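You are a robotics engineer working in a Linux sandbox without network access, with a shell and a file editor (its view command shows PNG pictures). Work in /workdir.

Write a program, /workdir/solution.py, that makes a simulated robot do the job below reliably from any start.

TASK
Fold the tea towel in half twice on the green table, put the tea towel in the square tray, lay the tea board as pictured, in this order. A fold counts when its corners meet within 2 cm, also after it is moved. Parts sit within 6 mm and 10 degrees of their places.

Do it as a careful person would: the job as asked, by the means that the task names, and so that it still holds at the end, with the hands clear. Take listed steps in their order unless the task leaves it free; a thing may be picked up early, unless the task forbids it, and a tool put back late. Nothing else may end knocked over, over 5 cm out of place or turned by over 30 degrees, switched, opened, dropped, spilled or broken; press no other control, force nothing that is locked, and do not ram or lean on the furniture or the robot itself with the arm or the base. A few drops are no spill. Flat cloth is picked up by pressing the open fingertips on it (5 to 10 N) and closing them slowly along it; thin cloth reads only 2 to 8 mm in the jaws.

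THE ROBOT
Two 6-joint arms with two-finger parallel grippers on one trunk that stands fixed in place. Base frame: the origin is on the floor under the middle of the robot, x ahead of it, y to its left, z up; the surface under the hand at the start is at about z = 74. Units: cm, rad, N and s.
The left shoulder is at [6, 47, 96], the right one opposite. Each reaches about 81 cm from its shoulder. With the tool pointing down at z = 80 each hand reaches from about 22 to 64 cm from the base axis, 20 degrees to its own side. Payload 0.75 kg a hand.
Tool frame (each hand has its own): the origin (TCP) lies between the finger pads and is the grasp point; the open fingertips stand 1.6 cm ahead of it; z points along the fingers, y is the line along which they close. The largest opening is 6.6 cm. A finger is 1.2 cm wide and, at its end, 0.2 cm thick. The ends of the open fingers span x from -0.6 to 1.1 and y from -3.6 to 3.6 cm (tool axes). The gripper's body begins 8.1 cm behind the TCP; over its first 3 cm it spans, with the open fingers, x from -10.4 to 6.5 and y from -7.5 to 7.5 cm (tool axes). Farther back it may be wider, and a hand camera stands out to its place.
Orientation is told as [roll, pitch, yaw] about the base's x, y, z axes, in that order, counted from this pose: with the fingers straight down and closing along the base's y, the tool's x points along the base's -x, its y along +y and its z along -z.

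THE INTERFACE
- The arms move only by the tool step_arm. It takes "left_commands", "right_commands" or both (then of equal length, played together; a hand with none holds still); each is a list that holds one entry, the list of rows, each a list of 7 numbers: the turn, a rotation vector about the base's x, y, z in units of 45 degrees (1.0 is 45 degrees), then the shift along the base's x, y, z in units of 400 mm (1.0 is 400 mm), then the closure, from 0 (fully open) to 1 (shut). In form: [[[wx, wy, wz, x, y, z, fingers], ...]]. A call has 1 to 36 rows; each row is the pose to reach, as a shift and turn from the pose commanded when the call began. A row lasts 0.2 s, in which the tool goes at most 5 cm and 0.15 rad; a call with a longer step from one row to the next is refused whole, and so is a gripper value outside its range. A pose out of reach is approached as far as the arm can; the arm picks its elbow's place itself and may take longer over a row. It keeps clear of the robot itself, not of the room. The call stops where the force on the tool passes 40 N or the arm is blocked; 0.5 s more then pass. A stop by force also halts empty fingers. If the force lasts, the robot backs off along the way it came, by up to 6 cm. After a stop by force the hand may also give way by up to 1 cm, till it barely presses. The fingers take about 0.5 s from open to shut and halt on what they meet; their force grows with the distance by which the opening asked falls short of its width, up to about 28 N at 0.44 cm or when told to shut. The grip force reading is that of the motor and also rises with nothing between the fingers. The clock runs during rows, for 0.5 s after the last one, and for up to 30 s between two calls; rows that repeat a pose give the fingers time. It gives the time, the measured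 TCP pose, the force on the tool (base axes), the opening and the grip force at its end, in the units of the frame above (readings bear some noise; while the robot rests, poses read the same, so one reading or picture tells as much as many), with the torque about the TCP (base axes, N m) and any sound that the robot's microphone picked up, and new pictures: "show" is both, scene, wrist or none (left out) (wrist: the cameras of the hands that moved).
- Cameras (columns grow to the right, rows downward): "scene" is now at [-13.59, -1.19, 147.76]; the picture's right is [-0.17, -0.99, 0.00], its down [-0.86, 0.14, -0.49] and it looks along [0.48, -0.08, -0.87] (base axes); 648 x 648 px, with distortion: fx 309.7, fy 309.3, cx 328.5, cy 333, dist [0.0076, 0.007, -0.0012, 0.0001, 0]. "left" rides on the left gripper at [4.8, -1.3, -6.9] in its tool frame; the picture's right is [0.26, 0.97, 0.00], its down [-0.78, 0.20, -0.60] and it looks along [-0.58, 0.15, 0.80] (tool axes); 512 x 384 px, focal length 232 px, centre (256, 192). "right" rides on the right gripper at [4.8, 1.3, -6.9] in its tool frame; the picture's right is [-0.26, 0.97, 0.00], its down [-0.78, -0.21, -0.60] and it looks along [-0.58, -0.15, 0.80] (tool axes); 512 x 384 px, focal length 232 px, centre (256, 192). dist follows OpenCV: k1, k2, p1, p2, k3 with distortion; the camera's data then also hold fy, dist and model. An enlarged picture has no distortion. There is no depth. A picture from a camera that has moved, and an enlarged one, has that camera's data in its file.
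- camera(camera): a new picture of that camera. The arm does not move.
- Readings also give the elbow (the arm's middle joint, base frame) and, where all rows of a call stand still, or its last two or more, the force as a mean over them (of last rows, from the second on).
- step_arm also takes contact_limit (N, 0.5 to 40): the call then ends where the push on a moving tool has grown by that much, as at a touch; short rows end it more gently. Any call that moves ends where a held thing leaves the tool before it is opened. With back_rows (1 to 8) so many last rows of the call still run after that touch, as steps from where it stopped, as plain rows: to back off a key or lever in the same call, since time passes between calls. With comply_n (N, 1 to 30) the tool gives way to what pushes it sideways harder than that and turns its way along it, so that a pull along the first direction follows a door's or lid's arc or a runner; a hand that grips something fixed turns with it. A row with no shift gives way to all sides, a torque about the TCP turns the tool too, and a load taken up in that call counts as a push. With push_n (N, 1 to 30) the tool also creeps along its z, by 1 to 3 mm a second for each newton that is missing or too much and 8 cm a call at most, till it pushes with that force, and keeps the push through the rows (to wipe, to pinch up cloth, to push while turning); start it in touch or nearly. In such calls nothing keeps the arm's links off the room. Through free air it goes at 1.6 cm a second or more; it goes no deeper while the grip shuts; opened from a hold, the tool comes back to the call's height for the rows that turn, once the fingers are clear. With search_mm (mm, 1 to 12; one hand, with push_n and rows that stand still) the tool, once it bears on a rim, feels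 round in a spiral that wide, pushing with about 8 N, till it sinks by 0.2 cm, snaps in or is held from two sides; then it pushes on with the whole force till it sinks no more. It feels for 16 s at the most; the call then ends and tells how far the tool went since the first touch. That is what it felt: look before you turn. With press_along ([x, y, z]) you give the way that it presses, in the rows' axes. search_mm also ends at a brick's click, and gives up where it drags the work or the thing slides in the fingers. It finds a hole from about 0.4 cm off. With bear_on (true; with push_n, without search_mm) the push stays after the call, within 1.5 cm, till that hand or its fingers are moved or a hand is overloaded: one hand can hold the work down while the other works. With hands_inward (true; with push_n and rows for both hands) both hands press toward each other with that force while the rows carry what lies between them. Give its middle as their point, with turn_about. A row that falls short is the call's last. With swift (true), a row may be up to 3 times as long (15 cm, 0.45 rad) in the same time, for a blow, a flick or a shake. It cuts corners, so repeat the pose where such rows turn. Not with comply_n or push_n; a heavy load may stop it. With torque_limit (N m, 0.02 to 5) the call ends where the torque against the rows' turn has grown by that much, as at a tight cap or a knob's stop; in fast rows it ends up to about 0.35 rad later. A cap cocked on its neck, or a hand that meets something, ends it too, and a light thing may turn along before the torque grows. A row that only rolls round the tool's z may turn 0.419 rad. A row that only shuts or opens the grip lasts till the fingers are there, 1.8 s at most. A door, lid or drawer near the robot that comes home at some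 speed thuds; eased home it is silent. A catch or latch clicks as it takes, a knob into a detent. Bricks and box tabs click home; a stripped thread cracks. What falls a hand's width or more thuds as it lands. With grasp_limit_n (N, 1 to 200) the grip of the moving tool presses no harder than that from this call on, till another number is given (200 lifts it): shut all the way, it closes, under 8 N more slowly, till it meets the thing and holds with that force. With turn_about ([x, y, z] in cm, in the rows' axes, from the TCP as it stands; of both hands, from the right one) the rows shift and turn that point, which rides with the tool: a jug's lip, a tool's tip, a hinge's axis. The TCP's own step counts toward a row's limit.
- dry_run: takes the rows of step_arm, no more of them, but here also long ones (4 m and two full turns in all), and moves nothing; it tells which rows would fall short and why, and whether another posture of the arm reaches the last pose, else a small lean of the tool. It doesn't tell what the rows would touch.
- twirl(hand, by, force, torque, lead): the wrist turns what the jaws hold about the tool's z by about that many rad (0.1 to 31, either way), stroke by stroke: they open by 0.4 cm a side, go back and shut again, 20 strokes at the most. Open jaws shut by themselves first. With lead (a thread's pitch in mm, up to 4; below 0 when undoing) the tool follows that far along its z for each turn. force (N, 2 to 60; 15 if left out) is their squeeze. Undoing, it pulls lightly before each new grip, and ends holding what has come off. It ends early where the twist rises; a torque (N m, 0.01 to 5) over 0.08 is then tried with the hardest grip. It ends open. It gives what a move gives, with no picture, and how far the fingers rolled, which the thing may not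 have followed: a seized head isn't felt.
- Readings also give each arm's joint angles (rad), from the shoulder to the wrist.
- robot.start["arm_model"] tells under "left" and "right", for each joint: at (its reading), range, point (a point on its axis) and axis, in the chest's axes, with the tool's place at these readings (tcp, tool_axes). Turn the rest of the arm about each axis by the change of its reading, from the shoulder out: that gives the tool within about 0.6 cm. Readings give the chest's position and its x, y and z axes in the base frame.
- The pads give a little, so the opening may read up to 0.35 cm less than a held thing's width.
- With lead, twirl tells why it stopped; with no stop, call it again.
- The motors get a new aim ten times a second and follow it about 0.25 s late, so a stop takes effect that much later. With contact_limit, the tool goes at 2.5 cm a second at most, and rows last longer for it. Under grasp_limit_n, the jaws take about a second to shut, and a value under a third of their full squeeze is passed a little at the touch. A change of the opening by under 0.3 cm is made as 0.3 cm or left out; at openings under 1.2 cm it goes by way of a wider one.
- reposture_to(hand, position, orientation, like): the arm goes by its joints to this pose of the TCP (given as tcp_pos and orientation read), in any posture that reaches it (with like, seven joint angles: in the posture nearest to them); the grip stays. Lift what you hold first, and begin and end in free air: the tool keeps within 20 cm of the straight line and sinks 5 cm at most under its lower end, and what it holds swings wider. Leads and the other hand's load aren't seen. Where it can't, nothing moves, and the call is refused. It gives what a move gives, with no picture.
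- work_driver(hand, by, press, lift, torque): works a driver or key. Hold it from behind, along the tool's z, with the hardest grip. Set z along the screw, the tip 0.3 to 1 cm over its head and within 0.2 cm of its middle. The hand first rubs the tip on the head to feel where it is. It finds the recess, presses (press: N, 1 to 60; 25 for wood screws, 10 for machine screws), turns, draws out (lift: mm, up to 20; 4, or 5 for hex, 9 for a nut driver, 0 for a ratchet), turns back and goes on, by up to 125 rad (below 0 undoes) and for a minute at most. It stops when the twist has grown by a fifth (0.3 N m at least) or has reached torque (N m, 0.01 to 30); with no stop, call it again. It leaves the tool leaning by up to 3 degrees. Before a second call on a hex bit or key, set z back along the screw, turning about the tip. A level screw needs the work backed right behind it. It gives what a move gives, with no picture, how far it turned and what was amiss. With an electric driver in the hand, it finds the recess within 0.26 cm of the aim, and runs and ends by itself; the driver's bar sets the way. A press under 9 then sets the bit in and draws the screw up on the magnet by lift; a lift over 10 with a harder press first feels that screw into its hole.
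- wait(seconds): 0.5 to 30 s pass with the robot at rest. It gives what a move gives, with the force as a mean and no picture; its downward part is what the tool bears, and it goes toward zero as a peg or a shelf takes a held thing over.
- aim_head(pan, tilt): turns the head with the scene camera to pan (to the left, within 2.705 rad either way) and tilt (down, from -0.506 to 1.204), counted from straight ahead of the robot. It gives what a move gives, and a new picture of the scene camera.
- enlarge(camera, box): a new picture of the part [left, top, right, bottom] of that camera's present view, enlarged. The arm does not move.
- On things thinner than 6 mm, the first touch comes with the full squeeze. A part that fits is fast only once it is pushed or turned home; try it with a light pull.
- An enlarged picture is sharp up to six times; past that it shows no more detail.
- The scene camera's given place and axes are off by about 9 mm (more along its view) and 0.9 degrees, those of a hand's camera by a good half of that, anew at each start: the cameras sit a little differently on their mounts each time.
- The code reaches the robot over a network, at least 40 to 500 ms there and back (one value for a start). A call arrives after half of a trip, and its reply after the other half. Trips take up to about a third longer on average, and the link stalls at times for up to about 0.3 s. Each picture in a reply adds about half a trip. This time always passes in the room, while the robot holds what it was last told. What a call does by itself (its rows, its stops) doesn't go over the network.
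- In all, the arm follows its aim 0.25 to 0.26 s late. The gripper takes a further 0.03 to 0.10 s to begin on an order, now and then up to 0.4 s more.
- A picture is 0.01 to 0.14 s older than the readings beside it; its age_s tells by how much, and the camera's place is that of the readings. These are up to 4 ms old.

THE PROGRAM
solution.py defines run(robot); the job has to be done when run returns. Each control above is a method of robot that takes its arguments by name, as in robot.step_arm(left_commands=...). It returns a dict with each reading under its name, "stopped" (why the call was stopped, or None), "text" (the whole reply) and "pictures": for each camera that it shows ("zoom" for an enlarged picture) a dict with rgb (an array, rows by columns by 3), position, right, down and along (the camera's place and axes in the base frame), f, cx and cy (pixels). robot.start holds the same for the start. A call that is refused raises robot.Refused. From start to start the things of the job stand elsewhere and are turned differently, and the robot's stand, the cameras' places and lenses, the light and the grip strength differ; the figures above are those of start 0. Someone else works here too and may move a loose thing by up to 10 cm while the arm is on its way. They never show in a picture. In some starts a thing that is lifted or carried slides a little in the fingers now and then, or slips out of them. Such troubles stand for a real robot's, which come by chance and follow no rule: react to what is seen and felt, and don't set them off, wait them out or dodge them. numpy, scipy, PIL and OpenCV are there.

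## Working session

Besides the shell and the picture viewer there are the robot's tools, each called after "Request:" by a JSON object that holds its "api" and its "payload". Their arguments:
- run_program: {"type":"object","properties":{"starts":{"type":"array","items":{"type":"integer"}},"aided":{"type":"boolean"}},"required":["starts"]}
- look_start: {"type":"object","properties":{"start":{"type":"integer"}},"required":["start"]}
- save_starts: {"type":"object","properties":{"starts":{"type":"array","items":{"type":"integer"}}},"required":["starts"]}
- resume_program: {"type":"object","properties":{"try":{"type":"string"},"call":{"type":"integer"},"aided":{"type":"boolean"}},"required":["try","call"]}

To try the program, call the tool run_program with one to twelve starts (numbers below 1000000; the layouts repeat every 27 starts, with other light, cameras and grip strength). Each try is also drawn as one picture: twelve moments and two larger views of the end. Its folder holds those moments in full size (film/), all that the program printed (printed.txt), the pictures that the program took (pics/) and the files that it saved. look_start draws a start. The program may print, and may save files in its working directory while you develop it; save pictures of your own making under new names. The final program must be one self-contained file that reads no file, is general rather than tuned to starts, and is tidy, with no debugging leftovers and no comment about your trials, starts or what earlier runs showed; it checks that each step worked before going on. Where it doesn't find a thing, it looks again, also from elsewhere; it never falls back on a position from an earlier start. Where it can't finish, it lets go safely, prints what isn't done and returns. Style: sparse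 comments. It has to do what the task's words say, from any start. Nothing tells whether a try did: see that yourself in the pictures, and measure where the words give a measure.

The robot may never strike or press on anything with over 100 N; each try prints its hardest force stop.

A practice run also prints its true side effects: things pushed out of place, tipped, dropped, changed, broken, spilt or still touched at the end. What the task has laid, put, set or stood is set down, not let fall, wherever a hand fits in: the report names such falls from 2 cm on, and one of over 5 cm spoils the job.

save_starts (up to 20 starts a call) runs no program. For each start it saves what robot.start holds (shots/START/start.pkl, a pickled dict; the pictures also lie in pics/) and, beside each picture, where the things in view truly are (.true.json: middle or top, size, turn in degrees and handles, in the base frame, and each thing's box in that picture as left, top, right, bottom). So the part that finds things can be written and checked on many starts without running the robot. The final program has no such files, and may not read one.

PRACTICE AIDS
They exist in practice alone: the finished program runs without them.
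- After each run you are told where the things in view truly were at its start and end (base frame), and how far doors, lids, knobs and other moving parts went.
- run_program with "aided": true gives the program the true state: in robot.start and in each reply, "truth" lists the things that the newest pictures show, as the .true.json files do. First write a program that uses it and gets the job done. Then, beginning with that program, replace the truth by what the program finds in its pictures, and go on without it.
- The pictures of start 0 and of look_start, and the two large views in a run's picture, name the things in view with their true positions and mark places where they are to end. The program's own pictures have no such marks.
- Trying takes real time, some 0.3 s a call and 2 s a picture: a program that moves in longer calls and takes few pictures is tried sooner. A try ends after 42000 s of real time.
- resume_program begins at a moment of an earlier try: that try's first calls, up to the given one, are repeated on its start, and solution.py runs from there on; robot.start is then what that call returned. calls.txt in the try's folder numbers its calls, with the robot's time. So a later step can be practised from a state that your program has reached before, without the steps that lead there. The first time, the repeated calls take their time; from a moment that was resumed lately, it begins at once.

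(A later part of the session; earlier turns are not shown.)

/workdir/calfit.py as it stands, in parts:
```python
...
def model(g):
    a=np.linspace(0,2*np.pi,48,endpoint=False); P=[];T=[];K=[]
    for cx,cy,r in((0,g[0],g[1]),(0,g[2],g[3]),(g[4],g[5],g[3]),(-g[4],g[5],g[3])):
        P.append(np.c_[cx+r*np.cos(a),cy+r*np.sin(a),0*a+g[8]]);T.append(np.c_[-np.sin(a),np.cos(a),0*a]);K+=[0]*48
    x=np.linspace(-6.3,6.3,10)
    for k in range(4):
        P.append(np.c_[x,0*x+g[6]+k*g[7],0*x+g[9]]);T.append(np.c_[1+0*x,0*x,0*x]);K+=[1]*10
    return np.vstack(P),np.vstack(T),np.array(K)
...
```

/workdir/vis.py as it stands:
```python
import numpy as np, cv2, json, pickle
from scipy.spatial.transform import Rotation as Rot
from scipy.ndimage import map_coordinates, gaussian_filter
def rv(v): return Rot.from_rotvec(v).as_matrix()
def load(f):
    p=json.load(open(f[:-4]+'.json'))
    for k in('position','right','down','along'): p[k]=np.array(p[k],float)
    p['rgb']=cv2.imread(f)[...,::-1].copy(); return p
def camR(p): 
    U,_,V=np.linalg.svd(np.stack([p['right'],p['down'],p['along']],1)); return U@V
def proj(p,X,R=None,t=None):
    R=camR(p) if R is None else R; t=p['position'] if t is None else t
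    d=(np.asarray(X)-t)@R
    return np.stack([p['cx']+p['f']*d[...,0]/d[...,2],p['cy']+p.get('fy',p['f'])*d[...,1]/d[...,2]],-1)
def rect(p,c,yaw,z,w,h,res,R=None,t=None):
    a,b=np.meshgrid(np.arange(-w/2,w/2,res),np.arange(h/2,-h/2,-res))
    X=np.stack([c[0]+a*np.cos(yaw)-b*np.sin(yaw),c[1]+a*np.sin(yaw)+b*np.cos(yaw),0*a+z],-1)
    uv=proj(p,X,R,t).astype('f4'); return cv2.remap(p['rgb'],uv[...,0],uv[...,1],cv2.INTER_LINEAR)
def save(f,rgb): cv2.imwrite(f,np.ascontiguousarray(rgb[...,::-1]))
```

```bash
cd /workdir
cat > kin.py <<'E'
from vis import *
SH={'left':np.array([6,47,96.]),'right':np.array([6,-47,96.])}
R0=np.diag([-1.,1,-1]); C=np.array([[0,0,1],[0,1,0],[-1,0,0.]])
L1,L2,L3=30.585,30.,20.
def rx(a):c,s=np.cos(a),np.sin(a);return np.array([[1,0,0],[0,c,-s],[0,s,c]])
def ry(a):c,s=np.cos(a),np.sin(a);return np.array([[c,0,s],[0,1,0],[-s,0,c]])
def rz(a):c,s=np.cos(a),np.sin(a);return np.array([[c,-s,0],[s,c,0],[0,0,1]])
def fk(h,q):
    A=rz(q[0]); e=SH[h]+L1*(A@ry(q[1]))[:,2]; F=A@ry(q[1]+q[2]-np.pi/2); w=e+L2*F[:,0]
    R=F@rx(q[3])@ry(q[4])@rx(q[5])@C; return w+L3*R[:,2],R
def ik(h,p,R):
    w=p-L3*R[:,2]-SH[h]; d=np.linalg.norm(w); q0=np.arctan2(w[1],w[0])
    q2=np.arccos(np.clip((d*d-L1*L1-L2*L2)/(2*L1*L2),-1,1)); q1=np.arctan2(np.hypot(w[0],w[1]),w[2])-np.arctan2(L2*np.sin(q2),L1+L2*np.cos(q2))
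    M=(rz(q0)@ry(q1+q2-np.pi/2)).T@R@C.T
    return np.array([q0,q1,q2,np.arctan2(M[1,0],-M[2,0]),np.arccos(M[0,0]),np.arctan2(M[0,1],M[0,2])])
def pose(r,h): return np.array(r[h+'_tcp_pos']),Rot.from_euler('xyz',r[h+'_orientation']).as_matrix()@R0
def joints(r,h):
    q=np.array(r[h+'_joint angles'])[[0,1,3,4,5,6]]+[0,.196,-.196,0,0,0]
    return q*([-1,1,1,-1,1,-1] if h=='left' else 1)
E
python3 - <<'E'
from kin import *
np.set_printoptions(linewidth=200,suppress=True,precision=3)
E=[];M=[]
for s in range(27):
    r=pickle.load(open(f'shots/{s}/start.pkl','rb'))
    for h in SH:
        p,R=pose(r,h);E.append(np.r_[ik(h,p,R)-joints(r,h),fk(h,joints(r,h))[0]-p])
        c=r['pictures'][h]; M.append(np.r_[R.T@(c['position']-p),Rot.from_matrix(R.T@camR(c)).as_rotvec(),c['f'],c['cx'],c['cy']])
print(np.mean(E,0),np.std(E,0)); M=np.array(M); print(M[::2].mean(0),M[::2].std(0));print(M[1::2].mean(0),M[1::2].std(0))
print([ (round(pickle.load(open(f'shots/{s}/start.pkl','rb'))['pictures']['scene']['f'])) for s in range(27)])
for s in(2,6):
    d=pickle.load(open(f'runs/007_start{s}/cal.pkl','rb'))['rec']
    cp,cR=pose(d[0]['read'],'right'); pq=ik('right',cp,cR)
    for a,b in zip(d,d[1:]):
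        p,R=pose(a['read'],'right'); cp=cp+b['goal'][0]-p; cR=b['goal'][1]@R.T@cR
        q=ik('right',*pose(b['read'],'right')); print((q-pq).round(2),((ik('right',cp,cR)-q)*1000).round(0),q.round(2)); pq=q
E
```

```text
[ 0.    -0.    -0.    -0.     0.     0.     0.001 -0.006 -0.025] [0.001 0.001 0.001 0.001 0.001 0.001 0.03  0.023 0.032]
[  4.787  -1.27   -6.968  -0.544  -0.418   1.264 231.8   256.    192.   ] [0.031 0.03  0.015 0.001 0.001 0.001 0.    0.    0.   ]
[  4.775   1.25   -6.847  -0.448  -0.582   1.759 231.8   256.    192.   ] [0.086 0.073 0.03  0.001 0.001 0.001 0.    0.    0.   ]
[310, 262, 267, 331, 258, 338, 243, 258, 242, 271, 310, 276, 303, 315, 318, 313, 256, 253, 340, 311, 311, 328, 270, 246, 280, 262, 320]
[ 0.    0.05 -0.03  0.02 -0.   -0.8 ] [ -3. -11.  12.  -6.  -5.  -4.] [ 0.39  0.3   1.72  0.01  1.12 -0.41]
[ 0.04  0.15 -0.22  0.01  0.06 -0.73] [  4. -18.  23. -15. -16.   3.] [ 0.43  0.46  1.51  0.01  1.18 -1.14]
[-0.03 -0.12  0.2  -0.03 -0.04  2.33] [-15. -44.  29.  17.  -9. -11.] [ 0.4   0.34  1.7  -0.02  1.14  1.19]
[ 0.07  0.18 -0.31 -0.01  0.08  0.87] [ -8. -31.  39.  14. -29. -13.] [ 0.47  0.52  1.39 -0.02  1.22  2.06]
[-0.09 -0.19  0.32  0.04 -0.09 -1.68] [-11. -43.  24.   3.   0. -15.] [0.38 0.33 1.72 0.02 1.13 0.38]
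[ 0.08 -0.09  0.32 -0.02 -0.27  0.08] [ -8. -32.  20.   4.   0. -11.] [ 0.46  0.23  2.04 -0.    0.86  0.46]
[-0.1   0.22 -0.31  0.    0.08 -0.09] [-12. -10.   6.   7.   9. -18.] [ 0.36  0.46  1.73 -0.    0.94  0.36]
[-0.06  0.21 -0.33  0.    0.14 -0.07] [ -9. -16.  17.   4.   1. -10.] [0.3  0.67 1.39 0.   1.09 0.3 ]
[ 0.03 -0.34  0.58 -0.   -0.73  0.04] [ -9. -41.  16.  28.   6. -38.] [ 0.33  0.33  1.98 -0.    0.36  0.34]
[ 0.06  0.18 -0.41  0.    0.98  0.05] [-7. -4.  9.  1.  4. -9.] [0.39 0.5  1.57 0.   1.34 0.39]
[ 0.22 -0.08  0.11 -0.   -0.26  0.22] [ -5. -43.  22.   8.  -2. -10.] [ 0.6   0.42  1.67 -0.    1.08  0.6 ]
[-0.43 -0.22  0.24  0.02 -0.05 -0.44] [-15. -38.  24.   2.  -5. -18.] [0.17 0.2  1.91 0.02 1.03 0.16]
[ 0.21 -0.01 -0.35 -0.02  0.33  0.22] [ -7. -19.  16.   2.   8. -10.] [ 0.39  0.19  1.57 -0.    1.36  0.39]
[ 0.    0.1   0.16 -0.   -0.24  0.  ] [ -8. -14.  26.   8.   0. -14.] [ 0.39  0.29  1.73 -0.01  1.12  0.39]
[-0.01  0.03  0.    0.01 -0.02 -0.8 ] [ 6. -7. -6. -9.  9.  5.] [ 0.09  0.07  2.02  0.01  1.06 -0.71]
[ 0.11  0.14 -0.17 -0.    0.03 -0.66] [  6. -17.  -6. -11.   4.   6.] [ 0.2   0.21  1.86  0.01  1.09 -1.37]
[-0.1  -0.11  0.13 -0.02  0.01  2.27] [ -6. -29.  -7.   6.  20.  -2.] [ 0.1   0.1   1.99 -0.01  1.09  0.9 ]
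[ 0.16  0.17 -0.23 -0.01  0.03  0.94] [ -8. -15.  -4.   9.   6. -12.] [ 0.26  0.26  1.76 -0.02  1.12  1.84]
[-0.17 -0.18  0.24  0.03 -0.03 -1.76] [ -3. -26.  -7.   2.  18.  -5.] [0.08 0.09 2.   0.01 1.08 0.08]
[ 0.04 -0.07  0.31 -0.01 -0.26  0.04] [-12. -39.  -0.  -3.  22. -14.] [0.13 0.01 2.31 0.   0.82 0.13]
[-0.04  0.24 -0.31  0.    0.05 -0.04] [-13. -11.  -0.  -7.   5. -14.] [0.09 0.25 2.01 0.01 0.87 0.09]
[-0.02  0.21 -0.27 -0.01  0.08 -0.02] [-9. -9. -5. -1.  8. -9.] [ 0.07  0.46  1.73 -0.    0.95  0.07]
[-0.   -0.34  0.5   0.03 -0.65 -0.03] [ -1. -36.   2. -11.  13.  10.] [0.06 0.12 2.24 0.03 0.3  0.04]
[ 0.03  0.18 -0.34 -0.03  0.93  0.05] [  4.  -5. -14.  -4.  17.   4.] [ 0.09  0.3   1.89 -0.    1.23  0.09]
[ 0.3  -0.17  0.14 -0.   -0.23  0.29] [  7. -32.   2.  -5.   8.   8.] [ 0.38  0.13  2.04 -0.    1.    0.38]
[-0.59 -0.09  0.09  0.01 -0.02 -0.6 ] [ -4. -17. -16.  -1.  13.  -0.] [-0.2   0.03  2.12  0.01  0.99 -0.22]
[ 0.29 -0.06 -0.3  -0.01  0.36  0.31] [  0. -21. -16.  -5.  16.  -1.] [ 0.09 -0.02  1.82 -0.    1.34  0.09]
[ 0.    0.05  0.19 -0.   -0.27 -0.  ] [ 4. -1. -2. -3. 11.  1.] [ 0.09  0.03  2.01 -0.    1.07  0.09]
```

```bash
cd /workdir; cat > calplan.py <<'E'
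from kin import *
from calfit import model
np.set_printoptions(linewidth=200,suppress=True,precision=3)
g=np.array([8.777,3.105,-2.906,3.2,4.75,-9.829,1.449,.991,75.65,75.53,76.2]); P0,T0,K=model(g)
MT={'left':np.array([4.79,-1.27,-6.97]),'right':np.array([4.78,1.25,-6.85])}
MR={'left':rv([-0.544,-0.418,1.264]),'right':rv([-0.448,-0.582,1.759])}
def sag(q):
    a=np.sin(q[1]); b=np.sin(q[1]+q[2]); c=np.sin(q[1]+q[2]+q[4]); return np.array([0,a+.7*b+.2*c,b+.3*c,0,c,0])
def cam(h,q,x):
    p,R=fk(h,q+x[:6]+sag(q)*np.array([0,x[12],x[13],0,x[14],0])); Rc=R@MR[h]; return p+R@MT[h]+Rc@x[9:12],Rc@rv(x[6:9])
def aim(h,p,B,off,spin):
    # tool pose at p whose camera sees B at angle off from the tool axis; spin rolls about the line of sight
    d=B-(p+[0,0,7]); d/=np.linalg.norm(d); az=np.arctan2(d[1],d[0]); el=np.arccos(-d[2])
    return rv(d*spin)@rz(az)@ry(-(el-off))@R0
def info(h,p,R,B,yaw):
    q=ik(h,p,R)
    if np.linalg.norm(fk(h,q)[0]-p)>.01 or q[2]<.35 or abs(q[3])>1.3 or not .3<q[4]<2.0 or abs(q[5])>2.4 or q[2]>2.5: return None
    def F(x):
        t,Rc=cam(h,q,x[:15]); A=rz(yaw+x[17]); X=P0@A.T+[B[0]+x[15],B[1]+x[16],0]; d=(X-t)@Rc; d2=(X+.01*T0@A.T-t)@Rc
        return d[:,:2]/d[:,2:],d2[:,:2]/d2[:,2:]
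    u,u2=F(np.zeros(18)); n=u2-u; n=np.c_[n[:,1],-n[:,0]]/np.linalg.norm(n,axis=1)[:,None]
    vis=(abs(u[:,0])<1.1)&(abs(u[:,1])<.82)&((u[:,1]<-.27)|(abs(u[:,0]-.04)<.27))
    if vis.mean()<.85: return None
    span=max(np.ptp(u[:,0])/1.1,np.ptp(u[:,1])/.82)/2+.15; f=232/min(1,span)
    Jm=np.array([((F(np.eye(18)[k]*1e-5)[0]-u)*n).sum(1)/1e-5 for k in range(18)]).T[vis]*f/1.0
    H=Jm.T@Jm
    # pose noise: .03cm, .05deg
    N=np.zeros((18,6)); N[6:12]=np.diag([.001]*3+[.03]*3); return H-H@N@np.linalg.inv(np.eye(6)+N.T@H@N)@N.T@H
PR=np.r_[[.03,.02,.02,.06,.04,.05],[.01]*3,[.45]*3,.002,.003,.003]
def work(h):
    s=1 if h=='left' else -1; W=[]
    for x,y,l in((35,0,0),(30,30,0),(55,30,0),(58,0,.6),(45,-8,.5),(42,45,0),(70,40,.5)):
        b=np.arctan2(s*y-SH[h][1],x-6); p=np.array([x,s*y,76.]); R=rv(l*np.array([np.sin(b),-np.cos(b),0]))@rz(b)@R0; q=ik(h,p,R)
        f=lambda x:fk(h,q+x[:6]+sag(q)*np.array([0,x[12],x[13],0,x[14],0]))[0]
        W.append(np.array([(f(np.eye(15)[k]*1e-5)-f(np.zeros(15)))/1e-5 for k in range(15)]).T)
    return np.array(W)
WK={h:work(h) for h in SH}
def cost(S,full=False):
    out=[]
    for bi in range(len(BS)):
        H=np.zeros((33,33)); H[np.arange(30),np.arange(30)]=1/np.r_[PR,PR]**2
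        for h,o in(('left',0),('right',15)):
            ix=np.r_[o:o+15,30:33]
            for c in S[h]: H[np.ix_(ix,ix)]+=c[1][bi]
        Cv=np.linalg.inv(H)
        out.append([np.sqrt(np.einsum('wij,jk,wik->w',WK[h],Cv[o:o+15,o:o+15],WK[h])) for h,o in(('left',0),('right',15))])
    return np.array(out) if full else np.mean(np.array(out)**2)**.5
BS=[(np.array([44,-44,75.6]),-np.pi/2),(np.array([41,-20,75.6]),np.pi/2),(np.array([37,-31,75.6]),0),(np.array([49,-38,75.6]),-np.pi/2)]
if __name__=='__main__':
    rng=np.random.default_rng(0); C={'left':[],'right':[]}
    for h in SH:
        while len(C[h])<250:
            if h=='left': par=(rng.integers(26,56),rng.integers(2,40),rng.integers(92,112),round(rng.uniform(.3,.9),1),round(rng.uniform(-1.2,1.2),1))
            else: par=(rng.integers(-20,10),rng.integers(-15,15),rng.integers(92,108),round(rng.uniform(.2,.8),1),round(rng.uniform(-1.2,1.2),1))
            I=[]
            for B,y in BS:
                p=np.array(par[:3],float)+([B[0],B[1],0] if h=='right' else 0)
                I.append(info(h,p,aim(h,p,B,*par[3:]),B,y))
                if I[-1] is None: break
            else: C[h].append((par,I))
    for N in(4,5):
        S={h:C[h][:N] for h in SH}
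        for it in range(3):
            for h in SH:
                for k in range(N): S[h][k]=min(C[h],key=lambda c:cost({**S,h:S[h][:k]+[c]+S[h][k+1:]}))
        print(N,cost(S)); print(cost(S,True).mean(0))
        for h in SH:
            for c in S[h]:
                B=BS[0][0];p=np.array(c[0][:3],float)+([B[0],B[1],0] if h=='right' else 0); print(h,[float(v) for v in c[0]],ik(h,p,aim(h,p,B,*c[0][3:])))
E
time python3 calplan.py
```

```text
4 0.14356771845804076
[[0.102 0.122 0.103 0.117 0.113 0.114 0.111]
 [0.159 0.112 0.149 0.215 0.204 0.116 0.192]]
left [42.0, 6.0, 97.0, 0.3, -0.9] [-0.576  0.689  1.22  -0.961  1.12   0.581]
left [28.0, 3.0, 100.0, 0.6, 1.2] [-1.347  0.332  1.673  1.052  0.739  0.124]
left [54.0, 11.0, 102.0, 0.4, 0.7] [-0.461  0.744  0.892 -0.66   1.088  2.042]
left [26.0, 39.0, 105.0, 0.4, 0.5] [ 0.367 -0.53   2.23  -0.836  1.408  2.238]
right [-10.0, -12.0, 93.0, 0.2, 0.9] [-0.612  0.155  1.954  0.485  1.209 -0.848]
right [4.0, -13.0, 99.0, 0.2, 0.8] [-0.301  0.654  0.992  0.149  1.772 -1.391]
right [-19.0, 12.0, 93.0, 0.2, -0.3] [ 1.108 -0.029  2.185 -0.591  1.184  1.678]
right [-19.0, 6.0, 96.0, 0.6, -1.1] [ 0.881 -0.004  2.069 -0.464  1.502  0.392]
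5 0.12741317391736656
[[0.087 0.102 0.086 0.102 0.099 0.094 0.095]
 [0.143 0.103 0.134 0.193 0.183 0.106 0.172]]
left [30.0, 7.0, 97.0, 0.3, -0.6] [-0.821  0.277  1.82  -1.029  0.601  0.727]
left [51.0, 3.0, 102.0, 0.5, 0.9] [-0.686  0.743  0.88  -0.369  0.875  1.885]
left [50.0, 37.0, 93.0, 0.4, -1.1] [ 0.116  0.956  1.025 -0.899  1.858  0.974]
left [28.0, 3.0, 100.0, 0.6, 1.2] [-1.347  0.332  1.673  1.052  0.739  0.124]
left [26.0, 39.0, 105.0, 0.4, 0.5] [ 0.367 -0.53   2.23  -0.836  1.408  2.238]
right [-19.0, 12.0, 93.0, 0.2, -0.3] [ 1.108 -0.029  2.185 -0.591  1.184  1.678]
right [4.0, -13.0, 99.0, 0.2, 0.8] [-0.301  0.654  0.992  0.149  1.772 -1.391]
right [-11.0, -11.0, 93.0, 0.2, 0.7] [-0.588  0.068  2.04   0.477  1.133 -0.938]
right [-19.0, 6.0, 96.0, 0.6, -1.1] [ 0.881 -0.004  2.069 -0.464  1.502  0.392]
right [6.0, 2.0, 100.0, 0.2, -1.0] [0.051 0.584 1.05  0.138 1.639 1.888]
real	0m10.949s
user	0m11.050s
sys	0m0.068s
```

```bash
cd /workdir; mkdir -p src; cat > src/a_core.py <<'E'
"""Fold the tea towel twice, put it in the tray, then lay the tea board. Units: cm, rad, N."""
import cv2
import numpy as np
from scipy import ndimage
from scipy.optimize import least_squares
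from scipy.spatial.transform import Rotation

TABLE = 74.0
HANDS = ("left", "right")
SHOULDER = {"left": np.array([6.0, 47.0, 96.0]), "right": np.array([6.0, -47.0, 96.0])}
UPPER_ARM, FOREARM, HAND_LENGTH = 30.585, 30.0, 20.0
TIP = 1.6
JAW = 6.6
UP = np.array([0.0, 0.0, 1.0])
FINGERS_DOWN = np.diag([-1.0, 1.0, -1.0])
FLANGE = np.array([[0.0, 0.0, 1.0], [0.0, 1.0, 0.0], [-1.0, 0.0, 0.0]])
PARK = {"left": np.array([30.0, 45.0, 104.0]), "right": np.array([26.0, -52.0, 104.0])}


class Trouble(Exception):
    """A step did not work out."""


# ---------------------------------------------------------------- geometry

def norm(v):
    return np.linalg.norm(v, axis=-1)


def unit(v):
    return v / np.maximum(norm(v), 1e-9)[..., None]


def wrap(angle):
    return (angle + np.pi) % (2 * np.pi) - np.pi


def heading(angle):
    return np.stack([np.cos(angle), np.sin(angle)], -1)


def angle_of(v):
    return np.arctan2(v[..., 1], v[..., 0])


def at(xy, z):
    xy = np.asarray(xy, float)[..., :2]
    return np.concatenate([xy, np.broadcast_to(z, xy.shape[:-1])[..., None]], -1)


def turn(vector):
    return cv2.Rodrigues(np.array(vector, float))[0]


def turn_vector(matrix):
    return Rotation.from_matrix(matrix).as_rotvec()


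def rx(a):
    return turn([a, 0, 0])


def ry(a):
    return turn([0, a, 0])


def rz(a):
    return turn([0, 0, a])


def tool(yaw, lean=0.0, toward=0.0):
    """Tool axes: turned by yaw about the vertical, then the fingers leant toward a heading."""
    return turn([lean * np.sin(toward), -lean * np.cos(toward), 0]) @ rz(yaw) @ FINGERS_DOWN


def bearing(hand, point):
    return angle_of(np.asarray(point)[:2] - SHOULDER[hand][:2])


def lean_and_yaw(hand, position, axes):
    """Split tool axes into a lean vector and a yaw on the branch that the wrist can roll to."""
    side = np.cross(-UP, axes[:, 2])
    lean = unit(side) * np.arctan2(norm(side), -axes[2, 2])
    yaw = angle_of((turn(-lean) @ axes @ FINGERS_DOWN)[:, 0])
    waist = bearing(hand, position - HAND_LENGTH * axes[:, 2])
    return np.append(lean[:2], waist + wrap(yaw - waist))


def forward(hand, q):
    waist = rz(q[0])
    forearm = waist @ ry(q[1] + q[2] - np.pi / 2)
    wrist = SHOULDER[hand] + UPPER_ARM * (waist @ ry(q[1]))[:, 2] + FOREARM * forearm[:, 0]
    axes = forearm @ rx(q[3]) @ ry(q[4]) @ rx(q[5]) @ FLANGE
    return wrist + HAND_LENGTH * axes[:, 2], axes


def inverse(hand, position, axes):
    wrist = position - HAND_LENGTH * axes[:, 2] - SHOULDER[hand]
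    waist = angle_of(wrist)
    cosine = (wrist @ wrist - UPPER_ARM ** 2 - FOREARM ** 2) / (2 * UPPER_ARM * FOREARM)
    elbow = np.arccos(np.clip(cosine, -1, 1))
    shoulder = (np.arctan2(norm(wrist[:2]), wrist[2])
                - np.arctan2(FOREARM * np.sin(elbow), UPPER_ARM + FOREARM * np.cos(elbow)))
    m = (rz(waist) @ ry(shoulder + elbow - np.pi / 2)).T @ axes @ FLANGE.T
    return np.array([waist, shoulder, elbow, np.arctan2(m[1, 0], -m[2, 0]),
                     np.arccos(np.clip(m[0, 0], -1, 1)), np.arctan2(m[0, 1], m[0, 2])])


def joint_errors(q, errors):
    """Encoder offsets, and the sag of shoulder, elbow and wrist under the arm's weight."""
    upper, fore, hand = np.sin(q[1]), np.sin(q[1] + q[2]), np.sin(q[1] + q[2] + q[4])
    return errors[:6] + np.array([0, errors[12] * (upper + 0.7 * fore + 0.2 * hand),
                                  errors[13] * (fore + 0.3 * hand), 0, errors[14] * hand, 0])


def lean_to_reach(hand, point, stretch=58.0):
    """The least outward lean that brings the TCP to a point."""
    toward = bearing(hand, point)
    for lean in np.arange(0, 1.3, 0.02):
        if norm(point - HAND_LENGTH * tool(0, lean, toward)[:, 2] - SHOULDER[hand]) < stretch:
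            break
    return lean


def reaching(hand, point, yaw):
    return tool(yaw, lean_to_reach(hand, point), bearing(hand, point))


# ---------------------------------------------------------------- pictures

class View:
    """A picture with its pinhole camera; axes holds right, down and along as columns."""

    def __init__(self, rgb, f, centre, position, axes):
        self.rgb, self.f, self.centre = rgb, f, np.asarray(centre, float)
        self.position, self.axes = position, axes

    @classmethod
    def of(cls, picture):
        u, _, v = np.linalg.svd(np.stack([picture[k] for k in ("right", "down", "along")], 1))
        return cls(picture["rgb"], picture["f"], [picture["cx"] - 0.5, picture["cy"] - 0.5],
                   np.array(picture["position"], float), u @ v)

    def placed(self, position, axes):
        return View(self.rgb, self.f, self.centre, position, axes)

    def project(self, points):
        local = (points - self.position) @ self.axes
        return self.centre + self.f * local[..., :2] / np.maximum(local[..., 2:], 0.1)

    def ray(self, pixels):
        return at((np.asarray(pixels) - self.centre) / self.f, 1.0) @ self.axes.T

    def on_plane(self, pixels, z):
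        rays = self.ray(pixels)
        return self.position + rays * ((z - self.position[2]) / np.minimum(rays[..., 2:], -1e-3))

    def pixels_per_cm(self, points):
        return self.f / np.maximum((points - self.position) @ self.axes[:, 2], 0.1)

    def inside(self, pixels, margin=1):
        return np.all((pixels >= margin) & (pixels < np.array(self.rgb.shape[1::-1]) - 1 - margin), -1)


def sample(image, pixels):
    pixels = np.asarray(pixels, np.float32)
    return cv2.remap(image, pixels[..., 0], pixels[..., 1], cv2.INTER_LINEAR)


class Grid:
    """A patch of a level plane as an array: rows along x, columns along y."""

    def __init__(self, low, high, step):
        self.low, self.step = np.asarray(low, float), step
        axes = [np.arange(a, b, step) for a, b in zip(low, high)]
        self.xy = np.stack(np.meshgrid(*axes, indexing="ij"), -1)
        self.shape = self.xy.shape[:2]

    def rectify(self, view, image, z):
        return sample(image, view.project(at(self.xy, z)))

    def read(self, image, xy):
        index = (np.asarray(xy)[..., :2] - self.low) / self.step
        flat = ndimage.map_coordinates(image, index.reshape(-1, 2).T, order=1)
        return flat.reshape(index.shape[:-1])

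    def peak(self, image):
        return self.xy[np.unravel_index(np.argmax(image), self.shape)]

    def ring_mean(self, image, inner, outer):
        n = int(outer / self.step) + 1
        radius = np.hypot(*np.mgrid[-n:n + 1, -n:n + 1]) * self.step
        kernel = ((radius >= inner) & (radius <= outer)).astype(np.float32)
        return cv2.filter2D(image.astype(np.float32), -1, kernel / kernel.sum(), borderType=cv2.BORDER_CONSTANT)


# ---------------------------------------------------------------- the robot

class Rig:
    """The robot in true coordinates: readings and commands pass through the calibration."""

    def __init__(self, robot):
        self.robot, self.reading = robot, robot.start
        self.errors = {hand: np.zeros(15) for hand in HANDS}
        self.head_errors = np.zeros(6)
        self.closure = {hand: 0.0 for hand in HANDS}
        self.lens = {name: View.of(picture) for name, picture in robot.start["pictures"].items()}
        self.mount = {}
        for hand in HANDS:
            position, axes = self.read_pose(hand)
            self.mount[hand] = (axes.T @ (self.lens[hand].position - position), axes.T @ self.lens[hand].axes)

    def read_pose(self, hand):
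        axes = Rotation.from_euler("xyz", self.reading[hand + "_orientation"]).as_matrix() @ FINGERS_DOWN
        return np.array(self.reading[hand + "_tcp_pos"]), axes

    def corrected(self, hand, position, axes, sign=1, errors=None):
        q = inverse(hand, position, axes)
        return forward(hand, q + sign * joint_errors(q, self.errors[hand] if errors is None else errors))

    def pose(self, hand):
        return self.corrected(hand, *self.read_pose(hand))

    def position(self, hand):
        return self.pose(hand)[0]

    def axes(self, hand):
        return self.pose(hand)[1]

    def opening(self, hand):
        return self.reading[hand + "_opening"]

    def true_camera(self, camera, view, errors=None):
        """Where a camera really is, given the place that came with its picture."""
        if camera == "scene":
            errors = self.head_errors if errors is None else errors
            return view.position + errors[3:], turn(errors[:3]) @ view.axes
        errors = self.errors[camera] if errors is None else errors
        offset, turned = self.mount[camera]
        axes = view.axes @ turned.T
        position, axes = self.corrected(camera, view.position - axes @ offset, axes, errors=errors)
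        return position + axes @ (offset + errors[9:12]), axes @ turned @ turn(errors[6:9])

    def calibrated(self, camera, view):
        return view.placed(*self.true_camera(camera, view))

    def camera_now(self, camera):
        lens = self.lens[camera]
        if camera != "scene":
            position, axes = self.read_pose(camera)
            lens = lens.placed(position + axes @ self.mount[camera][0], axes @ self.mount[camera][1])
        return self.calibrated(camera, lens)

    def aim_head(self, pan, tilt):
        self.reading = self.robot.aim_head(pan=pan, tilt=tilt)
        self.lens["scene"] = View.of(self.reading["pictures"]["scene"])

    def raw_look(self, camera, points, margin=0.0):
        """A picture enlarged on some points, with a margin in cm round them."""
        lens = self.camera_now(camera)
        size = np.array(lens.rgb.shape[1::-1])
        points = np.reshape(points, (-1, 3))
        pixels, pad = lens.project(points), margin * lens.pixels_per_cm(points)[:, None]
        low, high = (pixels - pad).min(0), (pixels + pad).max(0)
        box = size * np.clip(np.max((high - low) / size), 1 / 6, 1)
        if box[0] > 0.9 * size[0] and camera != "scene":
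            return View.of(self.robot.camera(camera=camera)["pictures"][camera])
        corner = np.clip((low + high - box) / 2, 0, size - box)
        reply = self.robot.enlarge(camera=camera, box=[int(v) for v in (*corner, *(corner + box))])
        return View.of(reply["pictures"]["zoom"])

    def look(self, camera, points, margin=0.0):
        return self.calibrated(camera, self.raw_look(camera, points, margin))

    def raw_panorama(self):
        """The whole work area as one sharp picture of the scene camera."""
        tiles = [self.raw_look("scene", at([[22, y + 19], [22, y - 19], [86, y]], TABLE), 2) for y in (-44, -6, 32)]
        f = max(tile.f for tile in tiles)
        lows = [-tile.centre * f / tile.f for tile in tiles]
        highs = [low + np.array(tile.rgb.shape[1::-1]) * f / tile.f for low, tile in zip(lows, tiles)]
        origin = np.min(lows, 0)
        size = tuple((np.max(highs, 0) - origin).astype(int).tolist())
        canvas = np.zeros((size[1], size[0], 3), np.uint8)
        for tile, low in zip(tiles, lows):
            affine = np.c_[np.eye(2) * f / tile.f, low - origin]
            covered = cv2.warpAffine(np.full(tile.rgb.shape[:2], 255, np.uint8), affine, size) == 255
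            canvas[covered] = cv2.warpAffine(tile.rgb, affine, size)[covered]
        return View(canvas, f, -origin, tiles[0].position, tiles[0].axes)

    def play(self, tracks, **options):
        """Run rows of true (position, axes, closure) for one or both hands; tells why it stopped."""
        start = {hand: self.read_pose(hand) for hand in tracks}
        tracks = {hand: [(*self.corrected(hand, p, axes, -1), closure) for p, axes, closure in rows]
                  for hand, rows in tracks.items()}
        for first in range(0, len(next(iter(tracks.values()))), 36):
            commands = {}
            for hand, rows in tracks.items():
                rows, (position, axes) = rows[first:first + 36], start[hand]
                commands[hand + "_commands"] = [[
                    [*(turn_vector(a @ axes.T) / (np.pi / 4)).tolist(), *((p - position) / 40).tolist(),
                     float(np.clip(closure, 0, 1))] for p, a, closure in rows]]
                start[hand], self.closure[hand] = rows[-1][:2], rows[-1][2]
            self.reading = self.robot.step_arm(**commands, **options)
            if self.reading["stopped"]:
                return self.reading["stopped"]
        return None

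    def move(self, goals, speed=4.2, spin=0.125, rows=1, **options):
        """Go through waypoints (position, axes, opening) in straight lines; None keeps a value."""
        state = {}
        for hand in goals:
            position, axes = self.pose(hand)
            state[hand] = np.r_[position, lean_and_yaw(hand, position, axes), self.closure[hand]]
        tracks = {hand: [] for hand in goals}
        for waypoints in zip(*goals.values()):
            ends = {}
            for hand, (position, axes, opening) in zip(goals, waypoints):
                end = ends[hand] = state[hand].copy()
                if position is not None:
                    end[:3] = position
                if axes is not None:
                    end[3:6] = lean_and_yaw(hand, end[:3], axes)
                if opening is not None:
                    end[6] = 1 - opening / JAW
            count = int(np.ceil(max(rows, *(max(norm((ends[h] - state[h])[:3]) / speed,
                                                norm((ends[h] - state[h])[3:6]) / spin) for h in goals))))
            for hand in goals:
                for s in np.linspace(state[hand], ends[hand], count + 1)[1:]:
                    tracks[hand].append((s[:3], turn([s[3], s[4], 0]) @ tool(s[5]), s[6]))
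            state = ends
        return self.play(tracks, **options)

    def go(self, hand, position=None, axes=None, opening=None, **options):
        return self.move({hand: [(position, axes, opening)]}, **options)

    def park(self, hands=HANDS):
        goals = {}
        for hand in hands:
            position = self.position(hand)
            raised = at(position, max(position[2], 92))
            goals[hand] = [(raised, None, None), (PARK[hand], tool(bearing(hand, PARK[hand])), JAW)]
        self.move(goals)
E
cat > src/b_board.py <<'E'


# ---------------------------------------------------------------- the tea board, also the calibration target

BOARD_SIZE = np.array([20.0, 30.0])
DECK = TABLE + 1.5
POT_RING = np.array([0.0, 8.777])
STAND_RINGS = np.array([[0.0, -2.906], [4.75, -9.829], [-4.75, -9.829]])


def board_marks():
    """Points and tangents along the board's four rings and four slots, in its own frame."""
    angles = np.linspace(0, 2 * np.pi, 48, endpoint=False)
    points, tangents = [], []
    for centre, radius in [(POT_RING, 3.105)] + [(ring, 3.2) for ring in STAND_RINGS]:
        points.append(at(centre + radius * heading(angles), DECK + 0.15))
        tangents.append(at(heading(angles + np.pi / 2), 0.0))
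    for k in range(4):
        points.append(at(np.c_[np.linspace(-6.3, 6.3, 10), np.full(10, 1.449 + 0.991 * k)], DECK + 0.03))
        tangents.append(np.tile([1.0, 0.0, 0.0], (10, 1)))
    return np.vstack(points), np.vstack(tangents)


MARKS, MARK_TANGENTS = board_marks()
ON_RING = np.arange(len(MARKS)) < 4 * 48


def on_board(board, points):
    """From the frame of a thing at (x, y, yaw) to the base frame."""
    points = np.asarray(points, float)
    n = points.shape[-1]
    return points @ rz(board[2])[:n, :n].T + at(board, 0.0)[:n]


def probe_marks(view, board, reach):
    """Find the dark line nearest to each mark: its pixel, its normal, and whether it shows."""
    rgb = view.rgb.astype(np.float32)
    green = cv2.GaussianBlur(rgb[..., 1], (0, 0), 0.6) + 4
    level = np.log(green)
    wood = ((rgb[..., 0] > 1.2 * rgb[..., 2]) & (rgb[..., 1] > 18) & (rgb[..., 1] > 0.53 * rgb[..., 0]))
    wood = wood.astype(np.float32)
    points = on_board(board, MARKS)
    pixels = view.project(points)
    normals = unit(view.project(on_board(board, MARKS + 0.01 * MARK_TANGENTS)) - pixels)[:, ::-1] * [1, -1]
    scale = view.pixels_per_cm(points)[:, None]
    steps, width = np.linspace(-reach, reach, 81) * scale, 0.3 * scale + 1

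    def across(image, offsets):
        return sample(image, pixels[:, None] + offsets[..., None] * normals[:, None])

    ridge = (np.minimum(across(level, steps - width), across(level, steps + width))
             - sum(across(level, steps + k * width / 3) for k in (-1, 0, 1)) / 3)
    ridge *= np.minimum(across(wood, steps - width), across(wood, steps + width))
    found = np.take_along_axis(steps, ridge.argmax(1)[:, None], 1)
    for _ in range(2):
        offsets = found + np.linspace(-1, 1, 21) * width
        profile = across(green, offsets) + 1e-3
        ground = profile[:, :1] + (profile[:, -1:] - profile[:, :1]) * np.linspace(0, 1, 21)
        dark = np.clip(0.9 - profile / ground, 1e-9, None)
        found = (dark * offsets).sum(1, keepdims=True) / dark.sum(1, keepdims=True)
    return pixels + found * normals, normals, (ridge.max(1) > 0.22) & view.inside(pixels, 4)


def ring_votes(view, grid):
    rgb = grid.rectify(view, view.rgb, DECK + 0.15).astype(np.float32) + 4
    rgb = cv2.GaussianBlur(rgb, (0, 0), 0.7)
    redness = np.log(rgb[..., 0] / rgb[..., 1]) - 0.5 * np.log(rgb[..., 1])
    size = int(1.1 / grid.step) | 1
    thin = cv2.morphologyEx(redness, cv2.MORPH_TOPHAT, np.ones((size, size), np.uint8))
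    thin = np.minimum(thin, 0.6) * (rgb[..., 0] > 1.3 * rgb[..., 1])
    return grid.ring_mean(thin, 2.85, 3.5) - grid.ring_mean(thin, 1.0, 2.4)


def search_board(view, grid, yaws):
    """The (x, y, yaw) at which the four rings show best."""
    votes = ring_votes(view, grid)
    best, board = -1.0, None
    for yaw in yaws:
        shifts = on_board([0, 0, yaw], np.vstack([POT_RING, STAND_RINGS])) / grid.step
        total = sum(cv2.warpAffine(votes, np.c_[np.eye(2), -shift[::-1]], grid.shape[::-1]) for shift in shifts)
        if total.max() > best:
            best, board = total.max(), np.append(grid.peak(total), yaw)
    return board


def fit_marks(view, board, moved, size):
    """Fit the parameters of moved(x) -> (view, board) to the marks; gives them and their covariance."""
    x = np.zeros(size)
    for reach in (1.0, 0.7, 0.5, 0.4, 0.3, 0.25):
        pixels, normals, seen = probe_marks(*moved(x), reach)
        seen &= ON_RING | (reach < 0.45)
        if seen.sum() < 30:
            return None

        def misfit(x):
            view, board = moved(x)
            return ((view.project(on_board(board, MARKS[seen])) - pixels[seen]) * normals[seen]).sum(1)

        scale = np.median(view.pixels_per_cm(on_board(board, MARKS)))
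        fit = least_squares(misfit, x, loss="soft_l1" if reach > 0.45 else "cauchy", f_scale=0.2 * reach * scale)
        x = fit.x
    if np.sum(np.abs(fit.fun) < 0.07 * scale) < 70:
        return None
    return x, np.linalg.inv(fit.jac.T @ fit.jac + 1e-6 * np.eye(size)) * (0.05 * scale) ** 2


def camera_on_board(view, board):
    """Pose of a camera in the board's frame, from the marks alone, with its covariance."""
    grid = Grid(board[:2] - 30, board[:2] + 30, 0.15)
    seen = search_board(view, grid, board[2] + np.radians(np.arange(-12, 13, 2)))
    position, axes = rz(-seen[2]) @ (view.position - at(seen, 0.0)), rz(-seen[2]) @ view.axes
    centre, origin = at([0, 0], DECK), np.zeros(3)

    def moved(x):
        return view.placed(centre + turn(x[:3]) @ (position - centre) + x[3:], turn(x[:3]) @ axes), origin

    fit = fit_marks(moved(np.zeros(6))[0], origin, moved, 6)
    if fit is None:
        return None
    found = moved(fit[0])[0]
    lever = np.eye(6)
    lever[3:, :3] = np.cross(np.eye(3), found.position - centre).T
    return found.position, found.axes, lever @ fit[1] @ lever.T


def adjust(rig, sightings, board):
    """Solve for the errors of both arms and all cameras, and for the board's place."""
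    arm = np.r_[0.03, 0.02, 0.02, 0.06, 0.04, 0.05, [0.01] * 3, [0.45] * 3, 0.002, 0.003, 0.003]
    spread = np.r_[arm, arm, [0.015] * 3, [1.0] * 3, 5.0, 5.0, 0.3]
    usual = np.zeros(39)
    usual[[12, 27]] = 0.003
    part = {"left": slice(0, 15), "right": slice(15, 30), "scene": slice(30, 36)}
    jitter = np.diag([0.001] * 3 + [0.03] * 3) ** 2
    weights = [np.linalg.cholesky(np.linalg.inv(cov + jitter)).T for _, _, (_, _, cov) in sightings]

    def misfit(x):
        place, out = board + x[36:], [(x - usual) / spread]
        for (camera, view, (position, axes, _)), weight in zip(sightings, weights):
            p, a = rig.true_camera(camera, view, x[part[camera]])
            back = rz(-place[2])
            out.append(weight @ np.r_[turn_vector(back @ a @ axes.T), back @ (p - at(place, 0.0)) - position])
        return np.concatenate(out)

    fit = least_squares(misfit, usual, x_scale=spread)
    rig.errors = {hand: fit.x[part[hand]] for hand in HANDS}
    rig.head_errors = fit.x[part["scene"]]
    return board + fit.x[36:], norm(fit.fun[39:].reshape(-1, 6))


def facing(position, target, off_axis, spin):
    """Tool axes that show the hand camera a target at an angle from the fingers."""
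    sight = unit(target - position - 7 * UP)
    return turn(sight * spin) @ rz(angle_of(sight)) @ ry(off_axis - np.arccos(-sight[2])) @ FINGERS_DOWN


# Per view: x, y (for the right hand from the board), z, the angle off the fingers, the roll about the line of sight.
CALIBRATION_VIEWS = [
    {"left": (50, 37, 95, 0.4, -1.1), "right": (-19, 6, 96, 0.6, -1.1)},
    {"left": (30, 8, 97, 0.3, -0.6), "right": (6, 2, 100, 0.2, -1.0)},
    {"left": (26, 39, 105, 0.4, 0.5), "right": (-19, 12, 93, 0.2, -0.3)},
    {"left": (51, 6, 102, 0.5, 0.9), "right": (-11, -11, 93, 0.2, 0.7)},
    {"left": (28, 6, 100, 0.6, 1.2), "right": (4, -13, 99, 0.2, 0.8)},
]
WORK_AREA = (18.0, -66.0), (88.0, 52.0)


def calibrate(rig, panorama):
    """Look at the board with all cameras from several postures; gives the board's place."""
    board = search_board(panorama, Grid(*WORK_AREA, 0.2), np.radians(np.arange(0, 360, 3)))
    sighting = camera_on_board(panorama, board)
    if sighting is None:
        raise Trouble("the tea board is not in sight")
    sightings = [("scene", panorama, sighting)]
    for views in CALIBRATION_VIEWS:
        goals = {}
        for hand, (x, y, z, off_axis, spin) in views.items():
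            position = at(np.array([x, y]) + (board[:2] if hand == "right" else 0), z)
            goals[hand] = [(position, facing(position, at(board, DECK), off_axis, spin), JAW)]
        rig.move(goals)
        for hand in HANDS:
            known = any(camera == hand for camera, _, _ in sightings)
            view = rig.raw_look(hand, on_board(board, MARKS), 4 if known else 12)
            sighting = camera_on_board(rig.calibrated(hand, view), board)
            if sighting is not None:
                sightings.append((hand, view, sighting))
        board, misfits = adjust(rig, sightings, board)
    while misfits.max() > 8 and len(sightings) > 9:
        sightings.pop(1 + int(np.argmax(misfits[1:])))
        board, misfits = adjust(rig, sightings, board)
    if misfits.max() > 8 or any(sum(camera == hand for camera, _, _ in sightings) < 4 for hand in HANDS):
        raise Trouble("the views of the tea board do not agree")
    return board
E
cat > exp/dev.py <<'E'


import pickle, time, sys
np.set_printoptions(linewidth=200,suppress=True,precision=2)
_log=open('log.txt','w'); _t0=time.time()
def log(*a): print(*a,file=_log,flush=True)
class Spy:
    def __init__(s,robot): s._r=robot; s.start=robot.start; s.Refused=robot.Refused; s.n=0; s.truth={}; s.t=0; s._note(robot.start)
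    def _note(s,r):
        s.t=r.get('time_s',s.t)
        if r.get('truth'):
            s.things=r['truth']; s.truth.update({t['name']:t for t in r['truth']})
    def __getattr__(s,k):
        f=getattr(s._r,k)
        def g(**kw):
            r=f(**kw); s.n+=1; s._note(r)
            if r.get('stopped'): log('   [call',s.n,'stopped]',r['stopped'][:90])
            return r
        return g
def say(rig,h,tag=''):
    l=rig.reading; p,R=rig.pose(h)
    log(f'#{rig.robot.n} t={rig.robot.t} rt={time.time()-_t0:.0f}',tag,h,p,lean_and_yaw(h,p,R),'F',l[h+'_ft_force'],'open',l[h+'_opening'],l[h+'_grip_force'])
_adj=adjust
def adjust(rig,s,b):
    b,m=_adj(rig,s,b); log('adjust',b,[c[0][0] for c in s],m); return b,m
def dump_cal(rig,board,**kw):
    pickle.dump(dict(errors=rig.errors,head=rig.head_errors,board=board,mount=rig.mount,lens=rig.lens['scene'].__dict__,**kw),open('calib.pkl','wb'))
E
cat > exp/e3.py <<'E'
def run(robot):
    robot=Spy(robot); rig=Rig(robot)
    rig.park(); rig.aim_head(-0.08,0.87); th=robot.things
    pano=rig.raw_panorama()
    rig.raw_look('scene',np.array(robot.truth['tea towel']['centre']),16)
    try: board=calibrate(rig,pano)
    except Trouble as e: log('TROUBLE',e); board=None
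    log('truth',[t for t in th if t['name']=='bamboo tea board'])
    log(rig.errors,rig.head_errors)
    dump_cal(rig,board,pano=pano.__dict__,truth=th)
E
cat > build.sh <<'E'
#!/bin/bash
# build.sh            -> final; build.sh exp/eN.py -> with dev hooks
cd /workdir
if [ -z "$1" ]; then cat src/*.py > solution.py; else cat src/*.py exp/dev.py "$@" > solution.py; fi
python3 -c "import ast;ast.parse(open('solution.py').read())"
E
chmod +x build.sh; ./build.sh exp/e3.py
cat > L.py <<'E'
import glob,json,pickle,os
exec(''.join(open(f).read() for f in sorted(glob.glob('/workdir/src/*.py'))))
np.set_printoptions(linewidth=200,suppress=True,precision=2)
def load(f):
    p=json.load(open(f[:-4]+'.json')); p['rgb']=cv2.imread(f)[...,::-1].copy(); return View.of(p)
def save(f,rgb): cv2.imwrite(f,np.ascontiguousarray(rgb[...,::-1]))
def asview(d): return View(d['rgb'],d['f'],d['centre'],d['position'],d['axes'])
def rig_of(d):
    c=pickle.load(open(d+'/calib.pkl','rb')); r=Rig.__new__(Rig); r.errors=c['errors']; r.head_errors=c['head']; r.mount=c['mount']; return r,c
E
python3 - <<'E'
from L import *
import time
class Fake:
    def __init__(s): s.start=pickle.load(open('shots/2/start.pkl','rb')); s.k=0
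    def enlarge(s,camera,box):
        print(box); f=f'runs/007_start2/pics/00{3+s.k}_zoom.png'; s.k+=1; p=json.load(open(f[:-4]+'.json')); p['rgb']=cv2.imread(f)[...,::-1].copy(); return {'pictures':{'zoom':p}}
rig=Rig(Fake()); pano=rig.raw_panorama(); save('pics/a.png',pano.rgb); t=time.time()
b=search_board(pano, Grid(*WORK_AREA, 0.2), np.radians(np.arange(0, 360, 3))); print(b,time.time()-t)
s=camera_on_board(pano,b); print(s[0],np.sqrt(np.diag(s[2]))*[57,57,57,1,1,1],time.time()-t)
S=[('scene',pano,s)]
for r in pickle.load(open('runs/007_start2/cal.pkl','rb'))['rec']:
    v=View.of(r['pic']); s=camera_on_board(v,b)
    if s is None: print('none')
    else: S.append(('right',v,s))
t=time.time();print(adjust(rig,S,b),time.time()-t,np.degrees(rig.errors['right']),rig.head_errors)
E
```

```text
[378, 221, 522, 365]
[254, 227, 406, 378]
[123, 233, 282, 392]
[ 45.2  -32.     4.71] 0.2881910800933838
[-30.04 -58.04 149.29] [0.09 0.11 0.05 0.16 0.09 0.17] 0.44681859016418457
(array([ 44.89, -33.36,   4.69]), array([0.23, 1.18, 1.05, 0.91, 1.04, 1.87, 1.12, 2.55, 0.64, 2.99, 1.29, 1.25, 1.01, 2.09, 2.19, 0.94])) 0.4761922359466553 [ -0.3   -0.6    0.29   1.59  -1.03   2.24   0.06  -0.34  -0.11  22.28  -3.47 -27.73   0.2    0.28   0.12] [ 0.   -0.   -0.01 -0.24 -1.26  0.03]
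```

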